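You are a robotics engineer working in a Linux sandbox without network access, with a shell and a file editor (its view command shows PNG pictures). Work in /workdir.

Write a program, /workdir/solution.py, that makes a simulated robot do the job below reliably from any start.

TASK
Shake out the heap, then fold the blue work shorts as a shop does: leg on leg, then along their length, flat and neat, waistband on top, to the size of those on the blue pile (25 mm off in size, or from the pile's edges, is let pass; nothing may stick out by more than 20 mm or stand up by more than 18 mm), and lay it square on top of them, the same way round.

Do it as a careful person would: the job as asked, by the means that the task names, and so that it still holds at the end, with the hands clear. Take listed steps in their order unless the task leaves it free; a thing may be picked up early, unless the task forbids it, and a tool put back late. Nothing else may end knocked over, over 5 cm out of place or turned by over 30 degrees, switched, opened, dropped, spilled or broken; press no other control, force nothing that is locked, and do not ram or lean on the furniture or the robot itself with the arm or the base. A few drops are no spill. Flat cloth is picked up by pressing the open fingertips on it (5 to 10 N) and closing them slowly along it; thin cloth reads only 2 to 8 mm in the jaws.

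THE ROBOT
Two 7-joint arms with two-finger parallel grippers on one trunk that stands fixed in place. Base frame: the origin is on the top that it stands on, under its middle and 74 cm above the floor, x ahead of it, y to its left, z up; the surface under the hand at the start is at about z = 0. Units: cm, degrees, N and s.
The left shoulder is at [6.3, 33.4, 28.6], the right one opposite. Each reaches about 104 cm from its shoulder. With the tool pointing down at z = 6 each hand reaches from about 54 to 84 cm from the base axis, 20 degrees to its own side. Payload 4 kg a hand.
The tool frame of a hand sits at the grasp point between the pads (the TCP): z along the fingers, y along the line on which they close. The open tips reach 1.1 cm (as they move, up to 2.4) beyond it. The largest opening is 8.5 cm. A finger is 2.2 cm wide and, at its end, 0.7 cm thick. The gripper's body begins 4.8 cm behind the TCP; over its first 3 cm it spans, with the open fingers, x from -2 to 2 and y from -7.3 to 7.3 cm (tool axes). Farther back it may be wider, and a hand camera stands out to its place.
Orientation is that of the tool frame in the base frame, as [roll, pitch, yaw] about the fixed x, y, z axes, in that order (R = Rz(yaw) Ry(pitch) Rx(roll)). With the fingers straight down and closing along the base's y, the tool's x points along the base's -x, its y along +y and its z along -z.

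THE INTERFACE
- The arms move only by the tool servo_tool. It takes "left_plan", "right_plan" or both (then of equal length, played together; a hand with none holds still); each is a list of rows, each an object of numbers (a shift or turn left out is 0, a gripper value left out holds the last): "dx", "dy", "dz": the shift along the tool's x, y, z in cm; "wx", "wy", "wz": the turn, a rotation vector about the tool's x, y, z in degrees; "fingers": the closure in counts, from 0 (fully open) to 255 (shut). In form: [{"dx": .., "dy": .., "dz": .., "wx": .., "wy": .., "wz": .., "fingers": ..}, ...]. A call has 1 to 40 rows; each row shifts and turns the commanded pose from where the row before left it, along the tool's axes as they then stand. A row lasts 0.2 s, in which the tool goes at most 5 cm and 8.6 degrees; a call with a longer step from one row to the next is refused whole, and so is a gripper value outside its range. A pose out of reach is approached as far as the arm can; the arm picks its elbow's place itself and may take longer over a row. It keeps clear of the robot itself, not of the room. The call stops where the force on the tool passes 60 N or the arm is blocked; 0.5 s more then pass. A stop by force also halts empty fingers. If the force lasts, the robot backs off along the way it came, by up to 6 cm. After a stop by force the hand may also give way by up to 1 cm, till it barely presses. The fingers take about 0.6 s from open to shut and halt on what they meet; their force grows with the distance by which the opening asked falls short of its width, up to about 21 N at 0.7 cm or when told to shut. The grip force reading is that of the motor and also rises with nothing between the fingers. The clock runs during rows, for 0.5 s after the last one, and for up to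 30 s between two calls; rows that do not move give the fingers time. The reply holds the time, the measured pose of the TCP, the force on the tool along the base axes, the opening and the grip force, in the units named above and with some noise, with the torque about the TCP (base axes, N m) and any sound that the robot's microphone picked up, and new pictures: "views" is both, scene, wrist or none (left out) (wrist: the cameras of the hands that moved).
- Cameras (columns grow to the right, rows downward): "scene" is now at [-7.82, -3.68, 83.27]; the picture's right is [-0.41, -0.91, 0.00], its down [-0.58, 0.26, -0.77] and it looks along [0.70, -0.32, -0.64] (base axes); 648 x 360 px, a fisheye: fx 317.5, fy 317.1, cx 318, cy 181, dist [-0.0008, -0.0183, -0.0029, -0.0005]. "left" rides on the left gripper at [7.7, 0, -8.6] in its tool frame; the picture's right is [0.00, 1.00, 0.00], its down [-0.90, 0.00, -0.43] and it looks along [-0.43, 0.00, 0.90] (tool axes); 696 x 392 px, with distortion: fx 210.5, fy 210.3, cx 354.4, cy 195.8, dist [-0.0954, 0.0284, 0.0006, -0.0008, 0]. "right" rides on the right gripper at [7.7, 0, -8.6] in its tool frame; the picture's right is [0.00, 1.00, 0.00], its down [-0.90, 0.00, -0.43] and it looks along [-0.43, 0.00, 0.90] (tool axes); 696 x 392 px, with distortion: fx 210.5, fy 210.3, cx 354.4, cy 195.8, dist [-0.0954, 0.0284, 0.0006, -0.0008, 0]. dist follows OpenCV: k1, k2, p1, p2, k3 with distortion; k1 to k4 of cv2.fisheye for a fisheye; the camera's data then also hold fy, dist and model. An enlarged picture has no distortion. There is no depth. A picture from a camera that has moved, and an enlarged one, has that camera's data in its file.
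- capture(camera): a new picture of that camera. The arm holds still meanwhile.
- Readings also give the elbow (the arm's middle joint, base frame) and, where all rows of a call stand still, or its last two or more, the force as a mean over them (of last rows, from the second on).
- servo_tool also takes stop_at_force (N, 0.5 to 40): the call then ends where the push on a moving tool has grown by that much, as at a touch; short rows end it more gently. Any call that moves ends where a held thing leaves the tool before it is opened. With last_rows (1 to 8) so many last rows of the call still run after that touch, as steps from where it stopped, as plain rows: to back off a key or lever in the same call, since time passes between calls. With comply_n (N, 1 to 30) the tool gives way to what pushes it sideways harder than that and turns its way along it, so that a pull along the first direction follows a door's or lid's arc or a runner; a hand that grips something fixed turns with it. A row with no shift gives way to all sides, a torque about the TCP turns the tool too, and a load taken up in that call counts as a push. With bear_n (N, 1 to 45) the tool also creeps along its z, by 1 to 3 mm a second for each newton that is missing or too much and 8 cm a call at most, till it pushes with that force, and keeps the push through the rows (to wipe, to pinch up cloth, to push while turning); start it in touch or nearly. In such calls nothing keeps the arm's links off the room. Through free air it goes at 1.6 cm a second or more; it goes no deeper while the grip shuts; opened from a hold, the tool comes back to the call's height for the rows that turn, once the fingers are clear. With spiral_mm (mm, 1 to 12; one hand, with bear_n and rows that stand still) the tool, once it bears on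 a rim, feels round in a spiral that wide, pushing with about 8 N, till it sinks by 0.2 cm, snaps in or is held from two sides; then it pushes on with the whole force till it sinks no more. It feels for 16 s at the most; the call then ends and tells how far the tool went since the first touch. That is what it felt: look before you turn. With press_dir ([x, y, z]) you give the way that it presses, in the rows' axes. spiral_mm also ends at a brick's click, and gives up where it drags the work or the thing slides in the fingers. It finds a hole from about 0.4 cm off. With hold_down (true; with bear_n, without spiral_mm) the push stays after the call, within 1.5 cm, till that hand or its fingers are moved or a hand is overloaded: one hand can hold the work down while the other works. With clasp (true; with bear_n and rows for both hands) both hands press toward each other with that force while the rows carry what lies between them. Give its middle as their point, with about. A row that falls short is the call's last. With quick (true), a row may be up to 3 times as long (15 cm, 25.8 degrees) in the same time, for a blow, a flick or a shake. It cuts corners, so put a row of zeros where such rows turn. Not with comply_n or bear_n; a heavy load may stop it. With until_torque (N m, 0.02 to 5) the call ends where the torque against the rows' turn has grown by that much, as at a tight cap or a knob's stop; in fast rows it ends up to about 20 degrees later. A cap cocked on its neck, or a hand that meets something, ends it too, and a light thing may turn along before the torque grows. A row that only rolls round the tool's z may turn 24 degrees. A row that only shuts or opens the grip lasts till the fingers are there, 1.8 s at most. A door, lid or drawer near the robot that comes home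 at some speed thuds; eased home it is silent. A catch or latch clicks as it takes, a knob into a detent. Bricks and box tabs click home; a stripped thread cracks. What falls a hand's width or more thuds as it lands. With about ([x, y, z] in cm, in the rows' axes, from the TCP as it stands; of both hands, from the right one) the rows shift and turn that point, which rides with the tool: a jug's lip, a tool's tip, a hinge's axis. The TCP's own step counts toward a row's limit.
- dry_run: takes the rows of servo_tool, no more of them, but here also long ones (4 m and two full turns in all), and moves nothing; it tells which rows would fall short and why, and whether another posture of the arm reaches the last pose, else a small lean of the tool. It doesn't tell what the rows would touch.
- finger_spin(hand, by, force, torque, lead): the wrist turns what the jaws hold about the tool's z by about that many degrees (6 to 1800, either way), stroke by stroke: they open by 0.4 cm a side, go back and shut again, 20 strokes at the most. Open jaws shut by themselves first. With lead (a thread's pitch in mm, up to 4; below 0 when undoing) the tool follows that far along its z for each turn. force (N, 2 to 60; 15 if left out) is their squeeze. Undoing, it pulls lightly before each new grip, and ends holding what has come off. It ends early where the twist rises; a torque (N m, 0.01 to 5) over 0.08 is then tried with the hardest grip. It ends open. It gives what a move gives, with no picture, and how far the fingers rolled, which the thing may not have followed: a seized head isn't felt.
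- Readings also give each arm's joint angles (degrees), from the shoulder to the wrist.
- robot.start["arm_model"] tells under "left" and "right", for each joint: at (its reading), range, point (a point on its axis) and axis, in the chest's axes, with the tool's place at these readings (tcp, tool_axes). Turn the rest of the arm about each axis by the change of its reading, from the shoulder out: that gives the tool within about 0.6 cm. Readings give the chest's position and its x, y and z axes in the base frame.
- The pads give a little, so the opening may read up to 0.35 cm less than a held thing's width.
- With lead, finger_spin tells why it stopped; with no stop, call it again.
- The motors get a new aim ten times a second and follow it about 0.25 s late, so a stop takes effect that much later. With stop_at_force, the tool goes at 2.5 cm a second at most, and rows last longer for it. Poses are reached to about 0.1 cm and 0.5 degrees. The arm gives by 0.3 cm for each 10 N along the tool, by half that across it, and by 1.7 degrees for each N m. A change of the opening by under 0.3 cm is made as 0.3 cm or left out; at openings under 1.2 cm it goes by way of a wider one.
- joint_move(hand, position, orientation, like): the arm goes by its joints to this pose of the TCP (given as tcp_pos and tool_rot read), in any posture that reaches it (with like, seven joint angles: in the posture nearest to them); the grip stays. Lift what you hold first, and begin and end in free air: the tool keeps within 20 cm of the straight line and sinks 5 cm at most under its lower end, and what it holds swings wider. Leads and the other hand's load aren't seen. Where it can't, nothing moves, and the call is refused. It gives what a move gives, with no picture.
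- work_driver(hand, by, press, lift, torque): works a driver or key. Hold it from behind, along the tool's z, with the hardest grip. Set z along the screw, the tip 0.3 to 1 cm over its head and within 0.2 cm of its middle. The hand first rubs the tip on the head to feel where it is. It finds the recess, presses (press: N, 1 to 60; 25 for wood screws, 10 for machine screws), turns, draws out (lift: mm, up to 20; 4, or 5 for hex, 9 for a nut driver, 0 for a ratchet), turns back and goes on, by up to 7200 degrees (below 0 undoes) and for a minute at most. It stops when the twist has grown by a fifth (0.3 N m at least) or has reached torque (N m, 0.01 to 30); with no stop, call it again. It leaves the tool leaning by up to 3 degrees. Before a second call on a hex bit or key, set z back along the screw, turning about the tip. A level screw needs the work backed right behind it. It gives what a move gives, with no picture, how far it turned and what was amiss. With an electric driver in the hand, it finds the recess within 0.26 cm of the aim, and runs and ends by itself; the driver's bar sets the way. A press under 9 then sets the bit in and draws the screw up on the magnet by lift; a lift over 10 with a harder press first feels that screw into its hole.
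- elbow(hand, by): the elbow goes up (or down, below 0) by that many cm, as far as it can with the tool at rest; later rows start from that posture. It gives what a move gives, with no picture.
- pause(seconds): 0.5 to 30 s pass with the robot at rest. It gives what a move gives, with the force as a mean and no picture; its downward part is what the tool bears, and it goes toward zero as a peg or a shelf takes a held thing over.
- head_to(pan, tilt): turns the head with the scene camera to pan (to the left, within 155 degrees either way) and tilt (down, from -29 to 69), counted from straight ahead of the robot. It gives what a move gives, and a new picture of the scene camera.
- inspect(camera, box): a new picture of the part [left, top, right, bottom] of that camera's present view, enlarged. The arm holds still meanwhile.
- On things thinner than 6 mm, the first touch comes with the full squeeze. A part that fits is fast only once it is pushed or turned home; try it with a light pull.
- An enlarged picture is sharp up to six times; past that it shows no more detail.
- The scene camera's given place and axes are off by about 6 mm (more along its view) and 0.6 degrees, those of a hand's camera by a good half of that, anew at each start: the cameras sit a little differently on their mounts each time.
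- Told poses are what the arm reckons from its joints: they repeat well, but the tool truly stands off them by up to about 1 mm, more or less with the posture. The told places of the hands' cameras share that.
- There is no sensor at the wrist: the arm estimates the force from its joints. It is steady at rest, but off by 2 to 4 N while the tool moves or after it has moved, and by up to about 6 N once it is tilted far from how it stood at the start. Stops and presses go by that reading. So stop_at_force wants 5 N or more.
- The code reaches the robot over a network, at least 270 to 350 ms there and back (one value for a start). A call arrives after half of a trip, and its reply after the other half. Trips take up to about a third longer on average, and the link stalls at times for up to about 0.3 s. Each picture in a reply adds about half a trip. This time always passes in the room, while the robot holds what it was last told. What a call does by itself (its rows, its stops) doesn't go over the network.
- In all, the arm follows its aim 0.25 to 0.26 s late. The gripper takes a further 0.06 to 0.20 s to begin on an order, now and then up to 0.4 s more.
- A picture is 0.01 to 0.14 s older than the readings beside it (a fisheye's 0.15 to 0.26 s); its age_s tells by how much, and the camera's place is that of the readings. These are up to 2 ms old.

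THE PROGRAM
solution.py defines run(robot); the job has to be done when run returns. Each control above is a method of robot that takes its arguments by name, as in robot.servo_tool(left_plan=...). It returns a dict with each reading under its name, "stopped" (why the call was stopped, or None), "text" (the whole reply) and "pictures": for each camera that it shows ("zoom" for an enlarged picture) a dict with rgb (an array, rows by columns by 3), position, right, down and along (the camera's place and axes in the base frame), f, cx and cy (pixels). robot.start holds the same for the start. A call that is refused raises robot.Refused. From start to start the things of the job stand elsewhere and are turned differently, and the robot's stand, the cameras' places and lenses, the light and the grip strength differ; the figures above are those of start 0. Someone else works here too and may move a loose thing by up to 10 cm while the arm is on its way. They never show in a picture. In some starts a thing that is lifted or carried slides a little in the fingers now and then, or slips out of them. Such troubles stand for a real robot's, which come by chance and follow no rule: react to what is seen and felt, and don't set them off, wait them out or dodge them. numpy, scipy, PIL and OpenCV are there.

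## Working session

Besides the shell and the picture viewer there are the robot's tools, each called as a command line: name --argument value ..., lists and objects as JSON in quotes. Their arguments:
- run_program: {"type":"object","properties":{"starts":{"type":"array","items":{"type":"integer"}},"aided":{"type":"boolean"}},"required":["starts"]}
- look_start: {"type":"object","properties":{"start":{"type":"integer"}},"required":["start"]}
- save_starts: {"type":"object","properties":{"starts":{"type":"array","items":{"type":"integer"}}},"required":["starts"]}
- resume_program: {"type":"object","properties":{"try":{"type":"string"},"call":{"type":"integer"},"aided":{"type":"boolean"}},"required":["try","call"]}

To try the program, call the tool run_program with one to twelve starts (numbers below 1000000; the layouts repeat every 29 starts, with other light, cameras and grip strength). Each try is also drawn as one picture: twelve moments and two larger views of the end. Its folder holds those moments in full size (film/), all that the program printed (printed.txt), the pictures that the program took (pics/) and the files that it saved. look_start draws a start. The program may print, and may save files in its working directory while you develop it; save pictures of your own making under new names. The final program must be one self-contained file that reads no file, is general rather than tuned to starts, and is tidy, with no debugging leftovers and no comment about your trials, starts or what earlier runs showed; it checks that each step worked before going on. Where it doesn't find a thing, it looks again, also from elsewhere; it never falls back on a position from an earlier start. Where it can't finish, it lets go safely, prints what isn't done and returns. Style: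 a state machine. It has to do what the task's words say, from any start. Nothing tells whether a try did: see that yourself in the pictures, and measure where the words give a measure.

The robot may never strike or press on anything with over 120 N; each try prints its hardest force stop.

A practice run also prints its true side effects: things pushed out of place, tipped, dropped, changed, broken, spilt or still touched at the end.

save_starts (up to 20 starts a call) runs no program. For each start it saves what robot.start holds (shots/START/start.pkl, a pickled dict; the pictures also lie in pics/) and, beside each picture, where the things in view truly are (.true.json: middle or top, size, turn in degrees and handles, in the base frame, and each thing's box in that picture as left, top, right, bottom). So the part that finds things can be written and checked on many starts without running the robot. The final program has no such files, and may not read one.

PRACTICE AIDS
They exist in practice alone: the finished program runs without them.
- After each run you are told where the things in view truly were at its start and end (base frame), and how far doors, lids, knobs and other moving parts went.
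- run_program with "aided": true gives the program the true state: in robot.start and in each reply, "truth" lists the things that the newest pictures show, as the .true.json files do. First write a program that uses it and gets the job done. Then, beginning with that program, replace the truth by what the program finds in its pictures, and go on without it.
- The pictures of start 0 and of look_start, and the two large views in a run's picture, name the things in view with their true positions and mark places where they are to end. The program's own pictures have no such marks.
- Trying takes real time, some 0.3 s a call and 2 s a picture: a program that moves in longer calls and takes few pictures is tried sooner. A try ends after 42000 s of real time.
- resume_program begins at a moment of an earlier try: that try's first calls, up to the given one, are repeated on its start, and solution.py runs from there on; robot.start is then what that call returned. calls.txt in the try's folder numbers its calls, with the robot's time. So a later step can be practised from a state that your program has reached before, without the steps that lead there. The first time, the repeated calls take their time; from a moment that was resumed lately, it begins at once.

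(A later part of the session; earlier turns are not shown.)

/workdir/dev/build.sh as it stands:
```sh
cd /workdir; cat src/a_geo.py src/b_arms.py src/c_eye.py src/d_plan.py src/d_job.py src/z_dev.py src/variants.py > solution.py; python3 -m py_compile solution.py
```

```bash
cd /workdir && cat src/d_plan.py src/z_dev.py src/variants.py
```

```text
# ---------------------------------------------------------------- where to work

SPOTS = np.stack(np.meshgrid(np.arange(14, 86.0, 1.5), np.arange(-63, 66.0, 1.5)), -1).reshape(-1, 2)


@functools.lru_cache(maxsize=None)
def lean_table(z):
    """The outward lean that the tips need at a height, by distance from the shoulder and way of leaning."""
    amounts = np.arange(-60, 81.0, 2)
    tips = shoulder("left") * [1, 1, 0] + lifted(np.arange(0.5, 130)[:, None] * [1, 0], z)
    leans = heading(np.arange(0, 91, 5)).T[:, None] * amounts[:, None]
    costs = 30 * posture("left", tips[:, None, None], leans)[0] + abs(amounts)
    return np.minimum(costs.min(-1), 150) * np.sign(amounts[costs.argmin(-1)] + 0.1)


def lean_needed(hand, points, z, yaw):
    """The lean of a hand at points; given a yaw, it may lean only along that."""
    d = points - shoulder(hand)[:2]
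    out = np.degrees(np.arctan2(d[:, 1], d[:, 0]))
    off = 0 * out if yaw is None else wrap(yaw - out, 180)
    amount = lean_table(z)[np.minimum(np.hypot(*d.T), 129).astype(int), np.round(abs(off) / 5).astype(int)]
    return (amount * heading(out + off)).T


def effort(hand, points, z=1, yaw=None):
    """The cost of having a hand at points."""
    lean, (x, y) = np.hypot(*lean_needed(hand, points, z, yaw).T), points.T
    ease = (lean / 16) ** 2 if yaw is not None else (lean / (26 + 0.4 * z)) ** 4
    return (ease + 0.5 * short_of(dist(points, shoulder(hand)[:2]), 27)
            + short_of(dist(points, shoulder(OTHER[hand])[:2]), 22)
            + 0.2 * short_of(x, 22) + 2 * short_of(x, 17) + short_of(64, abs(y)))


def efforts(places, z=1, yaw=None, caution=1.5):
    """The cost of having both hands at places by hand, with the arms clear of each other."""
    clear, wrists = [], []
    for hand in HANDS:
        root = shoulder(OTHER[hand])[:2]
        arm, tip = places[OTHER[hand]] - root, places[hand] - root
        clear.append(SIDE[hand] * (arm[:, 0] * tip[:, 1] - arm[:, 1] * tip[:, 0]) / (np.hypot(*arm.T) + 1e-9))
        wrists.append(places[hand] - HAND * np.radians(lean_needed(hand, places[hand], z, yaw)))
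    return (sum(effort(hand, places[hand], z, yaw) for hand in HANDS)
            + 1.5 * short_of(np.maximum(*clear), 18) + caution * short_of(dist(*wrists), 17))


def abreast(at, u, span):
    return {hand: at(u, SIDE[hand] * span / 2) for hand in HANDS}


def endwise(at, v, waist_hand):
    """The hands' places on the shorts' middle line, one at the waist and one at the hems."""
    return {waist_hand: at(3.5, v), OTHER[waist_hand]: at(LENGTH - 3.2, v)}


def best_spots(cost, angles):
    """For each angle the spot with the least cost(at, angle); at(u, v) is that point of each choice."""
    spots = []
    for angle in angles:
        costs = cost(lambda u, v: SPOTS + placed((u, v), (0, 0), angle), angle)
        spots.append(Spot(SPOTS[costs.argmin()], angle, costs.min()))
    return spots


def turning(a, b):
    turn = abs(wrap(a - b))
    return 0.01 * turn + 0.05 * short_of(60, turn) + 0.5 * short_of(110, turn)


class Plan:
    """Where each step is done: on bare wood, in sight and in easy reach."""

    def __init__(self, eye):
        self.eye = eye
        self.tail = {hand: min(best_spots(functools.partial(self.tail_cost, hand),
                                          SIDE[hand] * np.arange(0, 131, 10)), key=lambda spot: spot.cost)
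                     for hand in HANDS}
        angles = np.arange(-110, 111, 5)
        band = [(-lag, v) for lag in (28, 32, 36) for v in (-19, -9, 0, 9, 19)]
        pairs = best_spots(functools.partial(self.pair_cost, band), angles)
        choices = []
        for hand in HANDS:
            halves = best_spots(functools.partial(self.halved_cost, hand), angles)
            for wide in best_spots(functools.partial(self.open_cost, hand), angles):
                def total(spot):
                    return spot.cost + turning(spot.angle, wide.angle)
                pair, halved = min(pairs, key=total), min(halves, key=total)
                choices.append((wide.cost + total(pair) + total(halved), hand, pair, wide, halved))
        _, self.waist_hand, self.pair, self.open, self.halved = min(choices, key=lambda choice: choice[0])
        log('plan', self.waist_hand, *[(s.origin.round().tolist(), s.angle, round(float(s.cost), 1)) for s in (*self.tail.values(), self.pair, self.open, self.halved)])  #DEV

    def tight(self, points, margin):
        return short_of(value_at(self.eye.room, points), margin)

    def overhang(self, points, margin):
        return short_of(value_at(self.eye.on_wood, points), margin)

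    def near_pile(self, points, margin):
        return short_of(value_at(self.eye.off_pile, points), margin)

    def tail_cost(self, holder, at, angle):
        """The shorts hang over the origin and are trailed along the first axis."""
        eye = np.asarray(self.eye.wide["position"])[:2]
        start, tail, end = at(0, 0), at(14, 0), at(TRAIL_PATH[-1][0], 0)
        behind = sum(self.near_pile(eye + k * (start - eye), 5) for k in (1.2, 1.4, 1.6))
        return (self.tight(at(4, 0), 8) + 2 * self.tight(tail, 9) + self.tight(tail, 12) + self.tight(at(24, 0), 8)
                + 0.3 * behind + self.overhang(at(30, 0), 10) + 0.1 * self.overhang(end, 0)
                + 0.2 * self.near_pile(at(34, 0), 6)
                + effort(holder, start, 79) + efforts({holder: end, OTHER[holder]: tail}, 30)
                + effort(OTHER[holder], tail, 1, angle) + short_of(tail[:, 0], 30) + short_of(start[:, 0], 28)
                + 0.02 * abs(angle - 70 * SIDE[holder]))

    def pair_cost(self, marks, at, angle):
        """The hands end abreast of the origin; what hangs from them lands behind it, on the marks."""
        lands = 8 * sum(self.tight(at(u, v), 4.5) for u, v in marks) / len(marks)
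        lands += 0.08 * sum(self.near_pile(at(-18, v), 0) for v in (-18, 0, 18))
        lag = -np.mean(marks, axis=0)[0]
        regrips = sum(efforts({hand: at(-34, 12 * SIDE[hand]), OTHER[hand]: at(0, -26 * SIDE[hand])})
                      for hand in HANDS)
        return (lands + sum(0.3 * self.overhang(at(0, v), -4) for v in (-26, 26)) + self.overhang(at(0, 0), 5)
                + efforts(abreast(at, 0, 52), 10) + efforts(abreast(at, -PAIR_PATH[0][0], 52), 50)
                + efforts(abreast(at, -lag, 33), 1, angle) + 0.3 * regrips)

    def pair_for(self, marks):
        """The best spot for cloth that is known to land on these marks."""
        spot = min(best_spots(functools.partial(self.pair_cost, marks), np.arange(-70, 71, 10)),
                   key=lambda spot: spot.cost + turning(spot.angle, self.open.angle))
        log('pair', np.round(np.mean(marks, 0)), spot.origin, spot.angle, round(spot.cost, 1))  #DEV
        return spot

    def open_cost(self, waist_hand, at, angle):
        """The origin is the middle of the waistband; the legs lie along the first axis."""
        lands = (sum(self.tight(at(1, v), 3) for v in (-19, -10, 0, 10, 19))
                 + sum(2 * self.tight(at(LENGTH - 1, v), 3) + self.tight(at(28, v / 2), 4) for v in (-7, 7))
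                 + sum(0.3 * self.overhang(at(u, v), -3) + 0.15 * self.near_pile(at(u, v), -2)
                       for u in (25, 43) for v in (-27, -16, 16, 27)))
        lands += sum(2 * self.near_pile(at(u, v), 3) for u in (0, 4, 7) for v in (-16.5, 16.5))
        return (lands + 0.5 * efforts(abreast(at, 2, 31), 1, angle) + efforts(abreast(at, OPEN_PATH[0][0], 31), 46)
                + efforts(endwise(at, 0, waist_hand), 1, angle))

    def halved_cost(self, waist_hand, at, angle):
        """The origin is the waist end of the middle fold; the side seams lie to the left."""
        lands = (sum(2 * self.tight(at(u, v), 2.5) for u, v in ((0, 0), (0, 19), (13, 0), (13, 22), (26, 0), (26, 26)))
                 + sum(0.3 * self.overhang(at(u, v), 1.5) + 0.7 * self.overhang(at(u, v), -5)
                       + 0.4 * self.near_pile(at(u, v), 0) for u in (36, LENGTH) for v in (2, 15, 28))
                 + sum(0.4 * self.near_pile(at(u, v), 0) for u, v in ((4, 27), (13, 30), (22, 32), (38, 34))))
        fingers = sum(10 * self.near_pile(at(u, v), 0.5)
                      for u, v in [*itertools.product((2, 41, 44), (-5, 0, 6)), (32, 3), (32, 23)])
        cross_fold = [efforts({"left": at(u, 23), "right": at(u, 3.5)}, 1, angle + turn, caution=6)
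                      for u, turn in ((CROSS_FOLD - 1, 88), (CROSS_FOLD + 3, 80))]
        return (lands + fingers + np.maximum(*cross_fold) + 0.7 * efforts(endwise(at, 0, waist_hand), 1, angle)
                + efforts(endwise(at, 32, waist_hand), 30) + turning(angle, self.eye.pile[1] - 90))


# ---- development hooks
import os, time, traceback
_D = {'n': 0, 't0': time.time(), 'truth': None, 'f': None}
def log(*a):
    _D['f'] = _D['f'] or open('log.txt', 'w'); _D['f'].write(' '.join(map(str, a)) + '\n'); _D['f'].flush()
def seen_truth(reply):
    for t in reply.get('truth') or []:
        if t['name'] == 'blue work shorts': _D['truth'] = t
        if t['name'].startswith('folded') and t['centre'][2] > 1.8 and _D['job'].eye.pile:
            a = _D['job'].eye.pile[1]; _D['pile'] = np.array(t['centre'][:2]), a + wrap(t['yaw'] - a, 180)
def note(tag):
    L = _D['job'].arms.reply; P = _D['job'].arms.poses
    log(tag, 't', L['time'], 'cpu', round(time.time() - _D['t0']), *[f"| {h[0]} {P[h].round(1).tolist()} F{np.round(L[h+'_ft_force']).astype(int).tolist()} w{L[h+'_width']} J{np.round(L[h+'_joint angles']).astype(int).tolist()}".replace(', ', ',') for h in HANDS])
def tell():
    t = _D['truth']
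    if t: log('   T', t['own_corners'], 'neck', t['neck'], 'top', t['top_z'], 'open', t['lies_open'], 'box', [c[:2] for c in t['corners']])
def show(tag, view, mask, pts=(), grips=None, poly=None, z=0.5):
    _D['n'] += 1; p = view.picture; S = 2
    G = cv2.resize(GRID.astype('f4'), None, fx=S, fy=S, interpolation=cv2.INTER_LINEAR)
    im, ok = sample(p, p['rgb'], lifted(G, z)); im = np.clip(im * (125 / np.median(im[ok])), 0, 255).astype('u1')
    c = lambda q: tuple(int(v) for v in cell(q) * S + 0.5)
    if mask is not None:
        cv2.drawContours(im, [k * S for k in cv2.findContours(mask.astype('u1'), 0, 1)[0]], -1, (0, 200, 0), 1)
    for q in pts: cv2.circle(im, c(q), 4, (255, 0, 255), 1)
    for g in (grips or {}).values():
        q, yaw = g.place, g.yaw
        for s in (1, -1):
            m = q + s * g.opening / 2 * heading(yaw + 90); cv2.line(im, c(m - 1.1 * heading(yaw)), c(m + 1.1 * heading(yaw)), (255, 255, 255), 2)
    if poly is not None: cv2.polylines(im, [np.array([c(q) for q in poly])], True, (255, 80, 80), 1)
    if _D['truth']:
        for i, q in enumerate(_D['truth']['own_corners']): cv2.circle(im, c(q[:2]), 2, (255, 0, 0) if i < 2 else (255, 255, 0), -1)
    m = mask if mask is not None and mask.any() else filled(poly)
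    mid = (GRID[m].min(0) + GRID[m].max(0)) / 2; x, y = c(mid); H = 280 if tag not in ('final', 'placed', 'pile', 'done') else 190
    im = cv2.copyMakeBorder(im, H, H, H, H, 0)[y:y + 2 * H, x:x + 2 * H]
    cv2.imwrite('v%02d_%s.jpg' % (_D['n'], tag), im[..., ::-1]); note('show ' + tag); tell()
def side_look(job, tag):
    a = job.arms; mid = (a.poses['left'][:3] + a.poses['right'][:3]) / 2 - [0, 0, 12]
    p = job.eye.enlarged('scene', job.eye.wide, mid + 24 * np.r_[np.eye(3), -np.eye(3)]); _D['n'] += 1
    cv2.imwrite('v%02d_%s.jpg' % (_D['n'], tag), p['rgb'][..., ::-1]); note(tag); tell()
def final_look(job, tag):
    c, a = job.eye.pile; v = job.eye.around([c], 27, z=4.2)
    show(tag, v, None, poly=placed([(-15.85, -13.9), (15.85, -13.9), (15.85, 13.9), (-15.85, 13.9)], c, a), z=4.2)
    t = _D['truth']
    c, a = _D.get('pile') or (c, a)
    if t:
        log('FINAL', tag, 'own', local(np.array(t['own_corners'] + [t['neck']])[:, :2], c, a).round(1).tolist(), 'z', [q[2] for q in t['own_corners']], 'top', t['top_z'], 'quad', local(np.array(t['corners'])[:, :2], c, a).round(1).tolist())
VAR = {}
def begin(job):
    _D['job'] = job; st = os.getcwd().split('start')[-1]; st = int(st) if st.isdigit() else 0; job.random = np.random.default_rng(st)
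    VAR.update(VARIANTS.get(st, VARIANTS['*'])); log('VAR', VAR)
_run = run
def run(robot):
    try: _run(robot)
    except Exception: log(traceback.format_exc()); raise
BASE = dict(limit=720, quit=1)
VARIANTS = {'*': BASE}
```

```bash
cd /workdir && cat src/a_geo.py
```

```text
"""Shake out a pair of shorts, fold them twice and lay them on the pile.

Units are cm and degrees, in the robot's base frame.
"""
import functools
import itertools

import cv2
import numpy as np
from scipy.ndimage import binary_fill_holes, gaussian_filter1d, map_coordinates, median_filter
from scipy.optimize import least_squares
from scipy.spatial.transform import Rotation

HANDS = ("left", "right")
SIDE = {"left": 1, "right": -1}
OTHER = {"left": "right", "right": "left"}

# Outline of a folded pair: first axis from the middle fold to the side seam,
# second axis from the cross fold to the waistband.
FOLDED = np.array([(-15.5, -12.4), (11.2, -12.7), (13.4, 6.5), (5.7, 6.7),
                   (3.7, 9.7), (3.7, 13.8), (-15.1, 14.0)])
PILE_SIZE, PILE_TOP = (31.7, 27.8), 3.2
WAIST, LENGTH = 37.4, 45.7          # of the shorts when they lie open
LIGHT_PINCH = 3.4   # an opening that gathers only the top layer
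TIP = 2.4           # the shut fingertips reach this far beyond the tool point


# ---------------------------------------------------------------- geometry

def unit(v):
    v = np.asarray(v, float)
    return v / (np.linalg.norm(v) + 1e-12)


def dist(a, b):
    return np.linalg.norm(np.asarray(a, float) - b, axis=-1)


def heading(angle):
    return np.array([np.cos(np.radians(angle)), np.sin(np.radians(angle))])


def bearing(v):
    return float(np.degrees(np.arctan2(v[1], v[0])))


def wrap(angle, period=360):
    return (angle + period / 2) % period - period / 2


def short_of(value, least):
    return np.maximum(least - value, 0)


def placed(shape, origin, angle):
    """Points of a shape whose first axis is laid along the given angle."""
    shape = np.asarray(shape, float)
    return (np.asarray(origin) + shape[..., :1] * heading(angle)
            + shape[..., 1:] * heading(angle + 90))


def local(points, origin, angle):
    """The inverse of placed()."""
    d = np.asarray(points, float) - origin
    return np.stack([d @ heading(angle), d @ heading(angle + 90)], -1)


def lifted(points, z):
    points = np.asarray(points, float)
    return np.concatenate([points, np.full(points.shape[:-1] + (1,), float(z))], -1)


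def outline(polygon, spacing=0.5):
    """Evenly spaced points round a polygon."""
    ends = zip(polygon, np.roll(polygon, -1, 0))
    return np.vstack([np.linspace(a, b, max(1, int(dist(a, b) / spacing)), endpoint=False)
                      for a, b in ends])


# ---------------------------------------------------------------- plan grid

RES = 0.25
CORNER = np.array([105.0, 95.0])
GRID = np.stack(np.meshgrid(CORNER[0] - RES * np.arange(440),
                            CORNER[1] - RES * np.arange(760), indexing="ij"), -1)


def cell(points):
    """Column and row of points in the plan grid."""
    return ((CORNER - np.asarray(points, float)) / RES)[..., ::-1]


def value_at(field, points):
    c = cell(points).reshape(-1, 2)
    values = map_coordinates(field, [c[:, 1], c[:, 0]], order=1, mode="nearest")
    return values.reshape(np.shape(points)[:-1])


def disc(radius):
    size = 2 * int(round(radius / RES)) + 1
    return cv2.getStructuringElement(cv2.MORPH_ELLIPSE, (size, size))


def depth(mask):
    """Signed distance to a mask's border, positive inside."""
    inside = cv2.distanceTransform(mask.astype("u1"), cv2.DIST_L2, 5)
    outside = cv2.distanceTransform((~mask).astype("u1"), cv2.DIST_L2, 5)
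    return RES * np.clip(np.where(mask, inside - 0.5, 0.5 - outside), -999, 999)


def grown(mask, by):
    return depth(mask) > -by


def opened(mask, radius):
    return cv2.morphologyEx(mask.astype("u1"), cv2.MORPH_OPEN, disc(radius)) > 0


def filled(polygon):
    mask = np.zeros(GRID.shape[:2], "u1")
    cv2.fillPoly(mask, [np.round(cell(polygon) * 8).astype("i4")], 1, shift=3)
    return mask > 0


def border(mask):
    """Evenly spaced points round a mask, and the inward normals there."""
    rings = cv2.findContours(mask.astype("u1"), cv2.RETR_EXTERNAL, cv2.CHAIN_APPROX_NONE)[0]
    columns, rows = max(rings, key=len)[::4, 0].T
    points = gaussian_filter1d(outline(GRID[rows, columns], RES), 6, axis=0, mode="wrap")
    along = np.roll(points, -1, 0) - np.roll(points, 1, 0)
    return points, along[:, ::-1] * [-1, 1] / (np.linalg.norm(along, axis=1, keepdims=True) + 1e-9)


def area(mask):
    return mask.sum() * RES ** 2


def blobs(mask, least):
    """The connected parts of a mask with at least that area, largest first."""
    _, labels, stats, _ = cv2.connectedComponentsWithStats(mask.astype("u1"))
    order = 1 + np.argsort(-stats[1:, 4])
    return [labels == i for i in order if stats[i, 4] * RES ** 2 >= least]


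# ---------------------------------------------------------------- pictures

def project(picture, points):
    """Pixels of points in a picture, and which of them lie inside it."""
    d = np.asarray(points, float) - picture["position"]
    x, y, z = (d @ np.asarray(picture[axis]) for axis in ("right", "down", "along"))
    k = picture.get("dist")
    if k is not None and picture.get("model") == "fisheye":
        r = np.hypot(x, y) + 1e-9
        t = np.arctan2(r, z)
        gain = t * np.polyval([k[3], k[2], k[1], k[0], 1], t * t) / r
        u, v, seen = x * gain, y * gain, t < 1.1
    else:
        seen = z > 0.5
        u, v = x / np.maximum(z, 0.5), y / np.maximum(z, 0.5)
        if k is not None:
            r2 = u * u + v * v
            seen = seen & (r2 < 5)
            gain = np.polyval([k[4], k[1], k[0], 1], r2)
            u, v = (u * gain + 2 * k[2] * u * v + k[3] * (r2 + 2 * u * u),
                    v * gain + 2 * k[3] * u * v + k[2] * (r2 + 2 * v * v))
    u = u * picture["f"] + picture["cx"]
    v = v * picture.get("fy", picture["f"]) + picture["cy"]
    rows, columns = picture["rgb"].shape[:2]
    seen = seen & (u >= 0) & (u <= columns - 1) & (v >= 0) & (v <= rows - 1)
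    return np.stack([u, v], -1), seen


def sample(picture, image, points):
    """An image's values where its picture shows a 2-d array of points."""
    pixels, seen = project(picture, points)
    pixels = np.where(seen[..., None], pixels, -9).astype("f4")
    return cv2.remap(image, pixels[..., 0], pixels[..., 1], cv2.INTER_LINEAR), seen


def blueness(picture, blur=1.0):
    rgb = cv2.GaussianBlur(picture["rgb"].astype("f4"), (0, 0), blur)
    return (rgb[..., 2] - rgb[..., 0]) / (rgb.sum(-1) + 15)


def plan_blueness(picture, z):
    return sample(picture, blueness(picture), lifted(GRID, z))


def cast(picture, points, z):
    """Where the camera's rays through points meet the level z."""
    eye = np.asarray(picture["position"], float)
    d = np.asarray(points, float) - eye
    return eye[:2] + d[..., :2] * ((z - eye[2]) / np.minimum(d[..., 2:], -1.0))


def corrected(picture, error):
    """A picture with its camera moved by a shift and a turn in its own axes."""
    axes = np.array([picture[axis] for axis in ("right", "down", "along")], float).T
    right, down, along = (axes @ Rotation.from_rotvec(error[3:], degrees=True).as_matrix()).T
    return dict(picture, position=picture["position"] + axes @ error[:3],
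                right=right, down=down, along=along)


def find_pads(picture, tcp, axes):
    """A point on the shut jaws and the point where the picture seems to show it.

    The mark is the pair of light pads between the dark fingers.
    """
    step = 0.05
    face = np.sign(axes[:, 0] @ (picture["position"] - tcp))
    origin = tcp + TIP * axes[:, 2] + 1.1 * face * axes[:, 0]
    z, y = np.meshgrid(np.arange(-4.2, -0.9, step), np.arange(-1.15, 1.16, step), indexing="ij")
    mark = ((z > -3.6) & (abs(y) > 0.07) & (abs(y) < 0.58)).astype("f4")
    z, y = np.meshgrid(np.arange(-7.2, 2.1, step), np.arange(-4.15, 4.16, step), indexing="ij")
    points = origin + z[..., None] * axes[:, 2] + y[..., None] * axes[:, 1]
    grey, _ = sample(picture, picture["rgb"].astype("f4").mean(-1), points)
    match = cv2.matchTemplate(grey, cv2.GaussianBlur(mark, (0, 0), 1.2), cv2.TM_CCOEFF_NORMED)
    _, best, _, (column, row) = cv2.minMaxLoc(match)
    if best < 0.8:
        return None
    return origin, origin + (row * step - 3) * axes[:, 2] + (column * step - 3) * axes[:, 1]


def camera_error(view, sightings):
    """The mounting error that explains where the pads were seen."""
    def misfit(error):
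        moved = corrected(view, error)
        off = [project(moved, true)[0] - project(view, seen)[0] for true, seen in sightings]
        return np.r_[np.ravel(off) / 0.3, error / [0.6, 0.6, 1.2, 0.6, 0.6, 0.6]]
    return least_squares(misfit, np.zeros(6), loss="soft_l1", f_scale=3).x


def tones(picture):
    """The blueness of the table's wood and of the cloth."""
    blue, seen = plan_blueness(picture, 0)
    wood = float(np.percentile(blue[seen & (dist(GRID, (26, 0)) < 12)], 40))
    near = seen & (GRID[..., 0] > 18) & (dist(GRID, (0, 0)) < 90)
    cloth = opened(near & (blue > wood + 0.17) & (blue < wood + 0.33), 5)
    return wood, float(np.percentile(blue[cloth], 60)) if cloth.any() else wood + 0.23


def find_table(picture, wood, hidden):
    """The corners of the table top: the rectangle best lined by steps from wood to dark."""
    blue, seen = plan_blueness(picture, 0)
    red = cv2.GaussianBlur(picture["rgb"][..., 0].astype("f4"), (0, 0), 0.7)
    light = sample(picture, np.log(red + 10), lifted(GRID, 0))[0]
    layers = np.dstack([light, blue, seen & ~hidden]).astype("f4")
    along, across = np.arange(-20, 115.0), np.arange(-95, 96.0)
    lattice = np.stack(np.meshgrid(along, across, indexing="ij"), -1)
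    fits = []
    for angle in np.arange(-70, 70.1, 1):
        where = cell(placed(lattice, (0, 0), angle)).astype("f4")
        turned = cv2.remap(layers, where, None, cv2.INTER_LINEAR)

        def edge(way, axis):
            inner, outer = np.roll(turned, way, axis), np.roll(turned, -way, axis)
            step = np.clip((inner[..., 0] - outer[..., 0]) / 0.25, 0, 1)
            counts = (inner[..., 1] < wood + 0.06) & (np.roll(outer, -way, axis)[..., 1] < wood + 0.17)
            return (step * counts - 0.2) * inner[..., 2] * outer[..., 2]

        lefts = np.where(across > 10, edge(1, 1).cumsum(0), -99)
        rights = np.where(across < -10, edge(-1, 1).cumsum(0), -99)
        fronts = edge(1, 0).cumsum(1)
        rows, left, right = np.arange(len(along)), lefts.argmax(1), rights.argmax(1)
        score = lefts[rows, left] + rights[rows, right] + fronts[rows, left] - fronts[rows, right]
        far = np.where(along > 45, score, -99).argmax()
        fits.append((score[far], angle, along[far], across[left[far]], across[right[far]]))
    _, angle, far, left, right = max(fits)
    return placed([(-20, right), (far, right), (far, left), (-20, left)], (0, 0), angle)


def fit_outline(shape, mask, hidden, guesses, foot=None):
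    """The (misfit, origin, angle) of a shape whose border best follows a mask's.

    The misfit is the share of the area in which the two differ. For a thick
    thing, foot tells where the picture shows the lower end of its sides.
    """
    field, blind = depth(mask), depth(hidden)
    rim = outline(shape)

    def offsets(x):
        points = placed(rim, x[:2], x[2])
        off = value_at(field, points)
        if foot is not None:
            off = np.minimum(off, value_at(field, foot(points)))
        return np.where(value_at(blind, points) > -1, 0.3, off)

    def misfit(x):
        return area((filled(placed(shape, x[:2], x[2])) ^ mask) & ~hidden) / max(area(mask), 1)

    fits = [least_squares(offsets, guess, loss="cauchy", f_scale=0.5, max_nfev=25).x
            for guess in sorted(guesses, key=misfit)[:5]]
    best = min(fits, key=misfit)
    return misfit(best), best[:2], wrap(best[2])


def find_pile(picture, parts, hidden):
    """The (misfit, centre, angle) of the pile, from the pieces of cloth seen at its top's level."""
    def foot(points):
        return cast(picture, lifted(points, PILE_TOP / 2), PILE_TOP)

    fits = [(1.0, np.zeros(2), 0.0)]
    for part in parts:
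        part = binary_fill_holes(part)
        middle = GRID[part].mean(0)
        guesses = [np.r_[middle - placed((-2.5, -1), (0, 0), a), a] for a in range(0, 360, 10)]
        fits.append(fit_outline(FOLDED, part, hidden, guesses, foot))
    return min(fits, key=lambda fit: fit[0])


def shadow(picture, rods, z):
    """What rods (end, end, radius) hide of the level z in a picture."""
    eye = np.asarray(picture["position"], float)
    rays = lifted(GRID[::2, ::2], z) - eye
    rays /= np.linalg.norm(rays, axis=-1, keepdims=True)
    hidden = np.zeros(rays.shape[:2], bool)
    for a, b, radius in rods:
        for point in np.linspace(a, b, 2 + int(dist(a, b) / 4)) - eye:
            hidden |= rays @ point > np.sqrt(max(point @ point - radius ** 2, 0))
    return hidden.repeat(2, 0).repeat(2, 1)
```

```bash
cd /workdir && cat src/c_eye.py
```

```text
# ---------------------------------------------------------------- seeing

class View:
    """One picture seen from above: where it shows cloth, and what it can't show.

    Dark rods cover what lies behind them; behind white ones, only what is dark counts as cloth.
    """

    def __init__(self, picture, tone, z, dark_rods, white_rods=()):
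        self.picture, self.z = picture, z
        self.light = np.log(picture["rgb"].astype("f4").mean(-1) + 10)
        blue, seen = plan_blueness(picture, z)
        post = (GRID[..., 0] < 12) & (abs(GRID[..., 1]) < 40)
        self.covered = ~seen | post | shadow(picture, dark_rods, z)
        self.hidden = self.covered | shadow(picture, white_rods, z)
        bluish = (blue > tone - 0.075) & (blue < tone + 0.1) & ~self.covered
        light, sure = self.light_at(GRID), bluish & ~self.hidden
        dark = light < (np.median(light[sure]) + 0.35 if sure.any() else 0)
        bluish = opened(sure | bluish & dark, 0.5)
        self.cloth = grown(opened(bluish & (blue > tone - 0.04), 0.5), 1.0) & bluish

    def light_at(self, points):
        return sample(self.picture, self.light, lifted(points, self.z))[0]

    def cloth_at(self, points):
        return value_at(self.cloth.astype("f4"), points) > 0.5

    def seam(self, line, normals, offsets):
        """How plainly a thin dark seam runs beside a line, for each of its points and each offset."""
        step, rim = offsets[1] - offsets[0], 14
        wider = offsets[0] + step * np.arange(-rim, len(offsets) + rim)
        strip = self.light_at(line[:, None] + wider[:, None] * normals[:, None])
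        along, across = np.meshgrid(RES * np.arange(-10, 11), step * np.arange(-rim, rim + 1), indexing="ij")
        best = 0
        for slope in np.arange(-0.16, 0.17, 0.08):
            x = (across - slope * along) / 0.15
            kernel = (x * x - 1) * np.exp(-x * x / 2 - along ** 2 / 3.4)
            kernel -= kernel.mean(1, keepdims=True)
            best = np.maximum(best, cv2.filter2D(strip, -1, 2 * kernel / abs(kernel).sum()))
        return best[:, rim:-rim]


class Eye:
    """The cameras, and what they have found of the table and the pile."""

    TILT = 52

    def __init__(self, robot, arms):
        self.robot, self.arms = robot, arms
        self.error = np.zeros(6)
        self.pile = None

    def aim(self, pan):
        self.wide = self.arms.read(self.robot.head_to(pan=pan, tilt=self.TILT))["pictures"]["scene"]

    def enlarged(self, camera, wide, points):
        """A new picture of the part of a camera's wide one that holds the points."""
        pixels, _ = project(wide, np.asarray(points, float))
        size = wide["rgb"].shape[1::-1]
        box = np.r_[np.clip(pixels.min(0), 0, np.subtract(size, 20)), np.clip(pixels.max(0), 20, size)]
        reply = self.robot.inspect(camera=camera, box=[int(edge) for edge in box])
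        seen_truth(reply)  #DEV
        return reply["pictures"]["zoom"]

    def calibrate(self):
        """Finds how the head camera sits, by looking at the shut jaws in known places."""
        sightings = []
        for x, y, z in ((34, 15, 12), (54, 24, 16)):
            poses = {}
            for hand in HANDS:
                tip = np.array([x, y * SIDE[hand], z], float)
                away = unit((tip - self.wide["position"])[:2])
                poses[hand] = np.r_[tip, bearing(away), -25 * away]
            self.arms.move(poses, poses, poses, fingers=255)
            for hand in HANDS:
                close = self.enlarged("scene", self.wide, poses[hand][:3] + 7 * np.r_[np.eye(3), -np.eye(3)])
                sightings.append(find_pads(close, self.arms.tcp(hand), self.arms.axes(hand)))
        sightings = [pair for pair in sightings if pair is not None]
        if sightings:
            self.error = camera_error(self.wide, sightings)
        log('calib', len(sightings), self.error.round(2))  #DEV

    def survey(self):
        """Finds the table and the colour of the cloth."""
        self.backdrop = corrected(self.wide, self.error)
        wood, self.tone = tones(self.backdrop)
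        hidden = self.head_view(self.wide, 0).hidden
        self.table = filled(find_table(self.backdrop, wood, hidden))
        self.on_wood = depth(self.table)
        self.in_sight = depth(self.table & ~hidden)

    def head_view(self, picture, z):
        return View(corrected(picture, self.error), self.tone, z, self.arms.grippers(), self.arms.links())

    def view(self, z=0.5):
        """A new view of the whole table."""
        reply = self.robot.capture(camera="scene")
        seen_truth(reply)  #DEV
        return self.head_view(reply["pictures"]["scene"], z)

    def around(self, points, margin, z=0.5):
        """A new, enlarged view of some places."""
        points = np.reshape(points, (-1, 1, 2)) + margin * np.r_[np.eye(2), -np.eye(2)]
        return self.head_view(self.enlarged("scene", self.wide, lifted(points.reshape(-1, 2), 0)), z)

    def from_hand(self, point, z):
        """A view of some cloth from above, by the camera of the nearer hand."""
        arms = self.arms
        hand = min(HANDS, key=lambda hand: dist(point, shoulder(hand)[:2]))
        out = bearing(point - shoulder(hand)[:2])
        pose = min((aloft(hand, point - back * heading(out), 35, out) for back in range(0, 26, 2)),
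                   key=lambda pose: dist(pose[:2] + (35 - z) * np.tan(np.radians(pose[4:])), point))
        arms.move(*arms.swing(arms.lift(20, [hand]), {hand: pose}), {hand: pose}, fingers=0)
        wide = self.robot.capture(camera=hand)["pictures"][hand]
        picture = self.enlarged(hand, wide, lifted(point + 25 * heading(np.arange(0, 360, 30)).T, z))
        tone = float(np.median(plan_blueness(picture, z)[0][dist(GRID, point) < 5]))
        view = View(picture, tone, z, arms.fingers(hand))
        arms.withdraw([hand])
        return view

    def search(self, find, z):
        """What find(view) finds, if need be with the head turned aside; or None."""
        found = find(self.view(z))
        for pan in (-25, 25):
            if found is None:
                self.aim(pan)
                found = find(self.view(z))
                self.aim(0)
        return found

    def pieces(self, mask, least):
        """The parts of a mask that lie on the table, largest first."""
        return [part for part in blobs(mask, least) if area(part & self.table) > 0.3 * area(part)]

    def pile_in(self, view):
        """The pile's centre and angle, if some piece of cloth in a view has its outline; or None."""
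        parts = self.pieces(view.cloth & ~view.hidden, 250)
        if self.pile is not None:
            parts = [part for part in parts if dist(GRID[part].mean(0), self.pile[0]) < 16]
        misfit, centre, angle = find_pile(view.picture, parts, view.hidden)
        if dist(view.picture["position"][:2], centre) < 30:
            centre = placed((0, 1), centre, angle)      # from above, the pairs below show at the cross fold
        log('pile', round(misfit, 3), np.round(centre, 1), round(angle, 1))  #DEV
        return (centre, angle) if misfit < 0.16 else None

    def note_pile(self, pile):
        self.pile = pile
        shape = placed(FOLDED, *pile)
        self.pile_top = filled(shape)
        hull = cv2.convexHull(np.r_[shape, cast(self.wide, lifted(shape, PILE_TOP), 0)].astype("f4"))
        self.pile_mask = grown(filled(hull[:, 0]), 1.5)
        self.off_pile = -depth(self.pile_mask)
        self.room = np.minimum(self.in_sight, self.off_pile)

    def find_pile(self):
        """Looks for the pile with the head, and else with a hand over each piece of cloth."""
        pile = self.search(self.pile_in, PILE_TOP)
        if pile is None:
            for part in self.pieces(self.view(PILE_TOP).cloth, 250):
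                pile = pile or self.pile_in(self.from_hand(GRID[part].mean(0), PILE_TOP))
        if pile is None:
            raise Setback("the pile isn't in sight")
        self.note_pile(pile)

    def look_at_pile(self):
        """Looks closely where the pile now is; the hands must be free."""
        view = self.around([self.pile[0]], 30, PILE_TOP)
        pile = self.pile_in(view)
        if pile is None or area(self.pile_top & view.hidden) > 0.08 * area(self.pile_top):
            view = self.from_hand((pile or self.pile)[0], PILE_TOP)
            pile = self.pile_in(view) or pile
            show('pile', view, None, poly=placed(FOLDED, *(pile or self.pile)), z=PILE_TOP)  #DEV
        if pile is not None:
            self.note_pile(pile)

    def pile_moved(self, view):
        """Whether a view shows bare table where the pile was, and the pile elsewhere; that place is then noted."""
        bare = opened(self.pile_top & ~view.cloth & ~view.hidden, 1.2)
        pile = self.pile_in(view) if area(bare) > 50 else None
        if pile is None or abs(wrap(pile[1] - self.pile[1])) > 45 or dist(pile[0], self.pile[0]) < 2:
            return False
        self.note_pile(pile)
        return True

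    def free(self, points, margin):
        """Whether points all lie on the table, in sight and off the pile."""
        return bool(np.all(value_at(self.in_sight, points) > margin - 1.5)
                    and np.all(value_at(self.off_pile, points) > margin))

    def within_reach(self, grip):
        """Whether a pinch is well on the table, with both fingertips beside the pile."""
        return self.free(grip.place, 2) and value_at(self.off_pile, grip.tips()).min() > 0.3

    def shorts_in(self, view):
        """The largest piece of cloth beside the pile in a view, or None."""
        beside = view.cloth & ~self.pile_mask
        parts = self.pieces(opened(beside, 0.75), 25)
        return binary_fill_holes(grown(parts[0], 1.0) & beside) if parts else None

    def shorts(self, view):
        """The shorts in a view, as far as they lie beside the pile."""
        mask = self.shorts_in(view)
        if mask is None:
            raise Setback("the shorts aren't where they were laid")
        return mask

    def shorts_uncut(self, view):
        """The shorts in a view, together with the pile if they touch it."""
        beside = self.shorts(view)
        return binary_fill_holes(max(blobs(opened(view.cloth, 0.75), 20), key=lambda part: area(part & beside)))

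    def hanging_length(self, view, hand):
        """How far the cloth hangs down from a hand, seen on an upright plane through it."""
        picture, (x, y, top) = view.picture, self.arms.poses[hand][:3]
        across = heading(bearing((x, y) - picture["position"][:2]) + 90)
        heights, offsets = np.arange(8, top - 22, 0.5), np.arange(-12, 12.1, 0.5)
        plane = np.array([lifted((x, y) + offsets[:, None] * across, z) for z in heights])
        now, before = (sample(p, blueness(p), plane)[0] for p in (picture, self.backdrop))
        behind = cast(picture, plane, 0)
        wood = (value_at(self.on_wood, behind) > 1) & (behind[..., 0] < CORNER[0])
        cloth = ((abs(now - self.tone) < 0.06) & (wood | (before < now - 0.05))
                 & (value_at(self.off_pile, behind) > 0))
        rows = np.flatnonzero(cv2.erode(cloth.astype("u1"), np.ones((3, 3))).any(1))
        return float(top - heights[rows[0]]) if len(rows) else 28.0


# ---------------------------------------------------------------- reading the shorts

class Spot:
    """A frame on the table in which the shorts lie, or are to lie."""

    def __init__(self, origin, angle, cost=0.0):
        self.origin, self.angle, self.cost = origin, float(angle), cost
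        self.way = heading(angle)

    def at(self, u, v):
        return placed(np.stack(np.broadcast_arrays(u, v), -1), self.origin, self.angle)

    def local(self, points):
        return local(points, self.origin, self.angle)


def between(corners):
    """The middle of the line between corners by hand, the angle that is square to it, and its length."""
    left, right = corners["left"], corners["right"]
    return (left + right) / 2, bearing(left - right) - 90, dist(left, right)


def front(points, along):
    """The middling least first coordinate of the points, over steps along the second axis."""
    return float(np.median([points[abs(points[:, 1] - v) < 0.3, 0].min(initial=99) for v in along]))


def tail_grip(mask, way, keen, light=False):
    """A pinch at the corner of the cloth that points a given way; a light one takes the top layer alone.

    A right-angled corner counts as lying keen cm farther out than it does.
    """
    kernel = disc(4).astype("f4")
    cover = cv2.filter2D(mask.astype("f4"), -1, kernel / kernel.sum())
    points = GRID[mask]
    apex = points[(points @ way - 4 * keen * np.maximum(cover[mask], 0.2)).argmax()]
    inward = unit(points[dist(points, apex) < 6].mean(0) - apex)
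    inset, opening = (3.6, LIGHT_PINCH) if light else (2.4, 6.0)
    return Grip(apex + inset * inward, bearing(inward), opening)


class Band:
    """The longest straight piece of waistband, known by its seam, along the border of some cloth.

    The cloth runs on from it roughly along the given angle. It is whole if it
    ends in corners that are the waist's width apart.
    """

    def __init__(self, view, mask, ignored, angle):
        rim, normals = border(mask)
        plain = median_filter(view.seam(rim, normals, np.arange(3.2, 6.1, 0.08)).max(1), 9, mode="wrap")
        marked = (plain > 0.035) & (value_at((ignored | grown(view.covered, 2)).astype("f4"), rim) < 0.5)
        best = np.zeros(len(rim), bool)
        for way in heading(angle + np.arange(-40, 41, 5)).T:
            facing = marked & (normals @ way > 0.88)
            for u in np.unique(np.round(rim[facing] @ way)):
                best = max(best, facing & (abs(rim @ way - u) < 2), key=np.sum)
        self.length = float(dist(rim, np.roll(rim, 1, 0))[best].sum())
        self.corners, self.whole = {}, False
        log('band', round(self.length, 1))  #DEV
        if self.length < 8:
            return
        facing = np.degrees(np.arctan2(normals[:, 1], normals[:, 0]))
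        turn = wrap(np.roll(facing, -10) - np.roll(facing, 10))
        way, points, turns = unit(normals[best].mean(0)), GRID[mask], []
        for hand in HANDS:
            out = SIDE[hand] * heading(bearing(way) + 90)
            end = (np.where(best, rim @ out, -np.inf).argmax() + np.arange(-24, 25)) % len(rim)
            sharpest = end[turn[end].argmax()]
            near = points[dist(points, rim[sharpest]).argsort()[:150]]
            self.corners[hand] = near[(near @ (out - way)).argmax()]
            turns.append(turn[sharpest])
        self.middle, self.angle, width = between(self.corners)
        least = WAIST - (5.1 if min(turns) > 65 else 3.1 if min(turns) > 48 else 1.1)
        self.whole = self.length > 20 and least < width < WAIST + 2.6
        log('  width %.1f turns %s off %.0f whole %s' % (width, np.round(turns), wrap(self.angle - angle), self.whole))  #DEV


def waist_corners(mask, spot):
    """The corners by hand of a waistband that was let go at a spot's origin; or None."""
    points, corners = spot.local(GRID[mask]), {}
    for hand in HANDS:
        near = points[dist(points, (-1.3, SIDE[hand] * (WAIST / 2 - 0.5))) < 4]
        if not len(near):
            return None
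        corners[hand] = spot.at(*near[(near @ (-1, SIDE[hand])).argmax()])
    return corners


def band_seam(view, spot):
    """How plain the seam across a halved waist is, and how far from the spot's origin its two ends run."""
    vs, us = np.arange(3, 15.1, RES), np.arange(1.5, 12, 0.08)
    plain = view.seam(spot.at(0, vs), np.tile(spot.way, (len(vs), 1)), us)
    plain = cv2.dilate(plain, np.ones((1, 5)))
    return max((np.median(plain[np.arange(len(vs)), np.linspace(a, b, len(vs)).round().astype(int)]), us[a], us[b])
               for a in range(0, len(us), 2) for b in range(max(a - 40, 0), min(a + 41, len(us)), 2))


def gap_at(view, spot, u, v):
    """The middle and the width of the bare wood that lies near v across a spot at u."""
    vs = v + np.arange(-12, 12.1, RES)
    cloth = view.cloth_at(spot.at(u, vs))
    bare = vs[~cloth & (abs(vs - v) < 4)]
    if len(bare) < 2:
        return v, 0.0
    inside = bare[abs(bare - v).argmin()]
    right, left = vs[cloth & (vs < inside)].max(initial=vs[0]), vs[cloth & (vs > inside)].min(initial=vs[-1])
    return (right + left) / 2, left - right


def leg_ends(view, spot):
    """Where the gap between two open legs runs, and how far from the waist each ends beside it; or None."""
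    v, width = gap_at(view, spot, 36, 0)
    if not 0 < width < 13 or abs(v) > 4 or gap_at(view, spot, 21, v)[1] > 0:
        return None
    us, ends = np.arange(36, 52, RES), []
    for side in (-1, 1):
        lanes = v + side * (width / 2 + np.arange(2.5, 5.6, 0.5))
        bare = ~view.cloth_at(spot.at(us[:, None], lanes))
        ends.append(float(np.median(us[np.r_[bare[:-1], [lanes == lanes]].argmax(0)])))
    return v, ends
```

```bash
cd /workdir && sh dev/build.sh && (timeout 280 python3 dev/mock.py 12 > /tmp/m12.txt 2>&1 & timeout 280 python3 dev/mock.py 3 > /tmp/m3.txt 2>&1; wait); tail -n 30 /tmp/m12.txt; echo; tail -n 30 /tmp/m3.txt
```

```text
The shorts lie folded on the pile.
12 plan left ([28.0, -14.0], 80.0, 2.8) ([28.0, 15.0], -80.0, 2.1) ([66.0, -15.0], 10.0, 1.6) ([32.0, 10.0], -75.0, 7.4) ([16.0, 22.0], -60.0, 17.4)
  MOCK strain 2.4 gap 19.7 roll 80 ['move', 'stretch', 'lay_pair'] [20. -6. 56.] [ 25. -38.  56.]
  MOCK strain 2.2 gap 22.9 roll 80 ['stretch', 'lay_pair', 'run'] [18.  5. 56.] [ 27. -49.  56.]
apex ['left', 'right'] ['left', 'right']
  MOCK strain 2.4 gap 19.7 roll 80 ['move', 'stretch', 'lay_pair'] [20. -6. 56.] [ 25. -38.  56.]
  MOCK strain 2.2 gap 22.9 roll 80 ['stretch', 'lay_pair', 'run'] [18.  5. 56.] [ 27. -49.  56.]
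  MOCK strain 2.4 gap 19.7 roll 80 ['move', 'stretch', 'lay_pair'] [20. -6. 56.] [ 25. -38.  56.]
  MOCK strain 2.2 gap 22.9 roll 80 ['stretch', 'lay_pair', 'run'] [18.  5. 56.] [ 27. -49.  56.]
apex ['left', 'right'] ['left', 'right']
  MOCK strain 2.4 gap 19.7 roll 80 ['move', 'stretch', 'lay_pair'] [20. -6. 56.] [ 25. -38.  56.]
  MOCK strain 2.2 gap 22.9 roll 80 ['stretch', 'lay_pair', 'run'] [18.  5. 56.] [ 27. -49.  56.]
pair [-32.   0.] [ 68.  -13.5] 10.0 1.1
  MOCK strain 0.0 gap 1.3 roll 141 ['move', 'lay', 'lay_open'] [48. 14.  4.] [16.  5.  4.]
  MOCK strain 0.0 gap 10.0 roll 142 ['release', 'lay_open', 'run'] [48. 15.  4.] [16.  7.  4.]
  MOCK strain 0.0 gap 8.9 roll 142 ['move', 'withdraw', 'lay_open'] [40. 56. 28.] [ 40. -56.  28.]
NOTE ends -0.1 [44.5, 44.5] w 37.0
NOTE gap 6.5 at 41.4 -0.1
NOTE gap 2.8 at 41.4 0.0
NOTE halved 0.015 [15.5 22.4] -59.9 area 843 seam [0.284 4.38  4.38 ]
  MOCK strain 0.0 gap 1.9 roll 70 ['move', 'lay', 'lay_on_pile'] [74. -9.  8.] [ 60. -21.   7.]
NOTE done [-15.7 -12.3] [12.8 14.2] seam [0.27 4.7  4.22]


The shorts lie folded on the pile.
3 plan left ([29.0, -12.0], 70.0, 1.2) ([32.0, 2.0], -50.0, 1.4) ([76.0, -16.0], 0.0, 0.0) ([26.0, 8.0], -35.0, 2.2) ([20.0, -15.0], -35.0, 0.4)
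apex ['right', 'left'] ['right']
apex ['right', 'left'] ['right']
pair [-32.   0.] [ 75.5 -16.5] 0.0 0.0
NOTE ends 0.1 [44.5, 44.5] w 37.0
NOTE gap 6.5 at 41.4 0.1
NOTE gap 2.8 at 41.4 0.0
NOTE halved 0.023 [ 20. -15.] -35.0 area 1070 seam [0.287 4.38  4.38 ]
NOTE done [-15.5 -12.4] [13.1 14.1] seam [0.26 4.38 4.38]
```

```bash
cd /workdir && rm -rf src_045 && cp -r src src_045 && sh dev/build.sh
```

```text
(no output)
```

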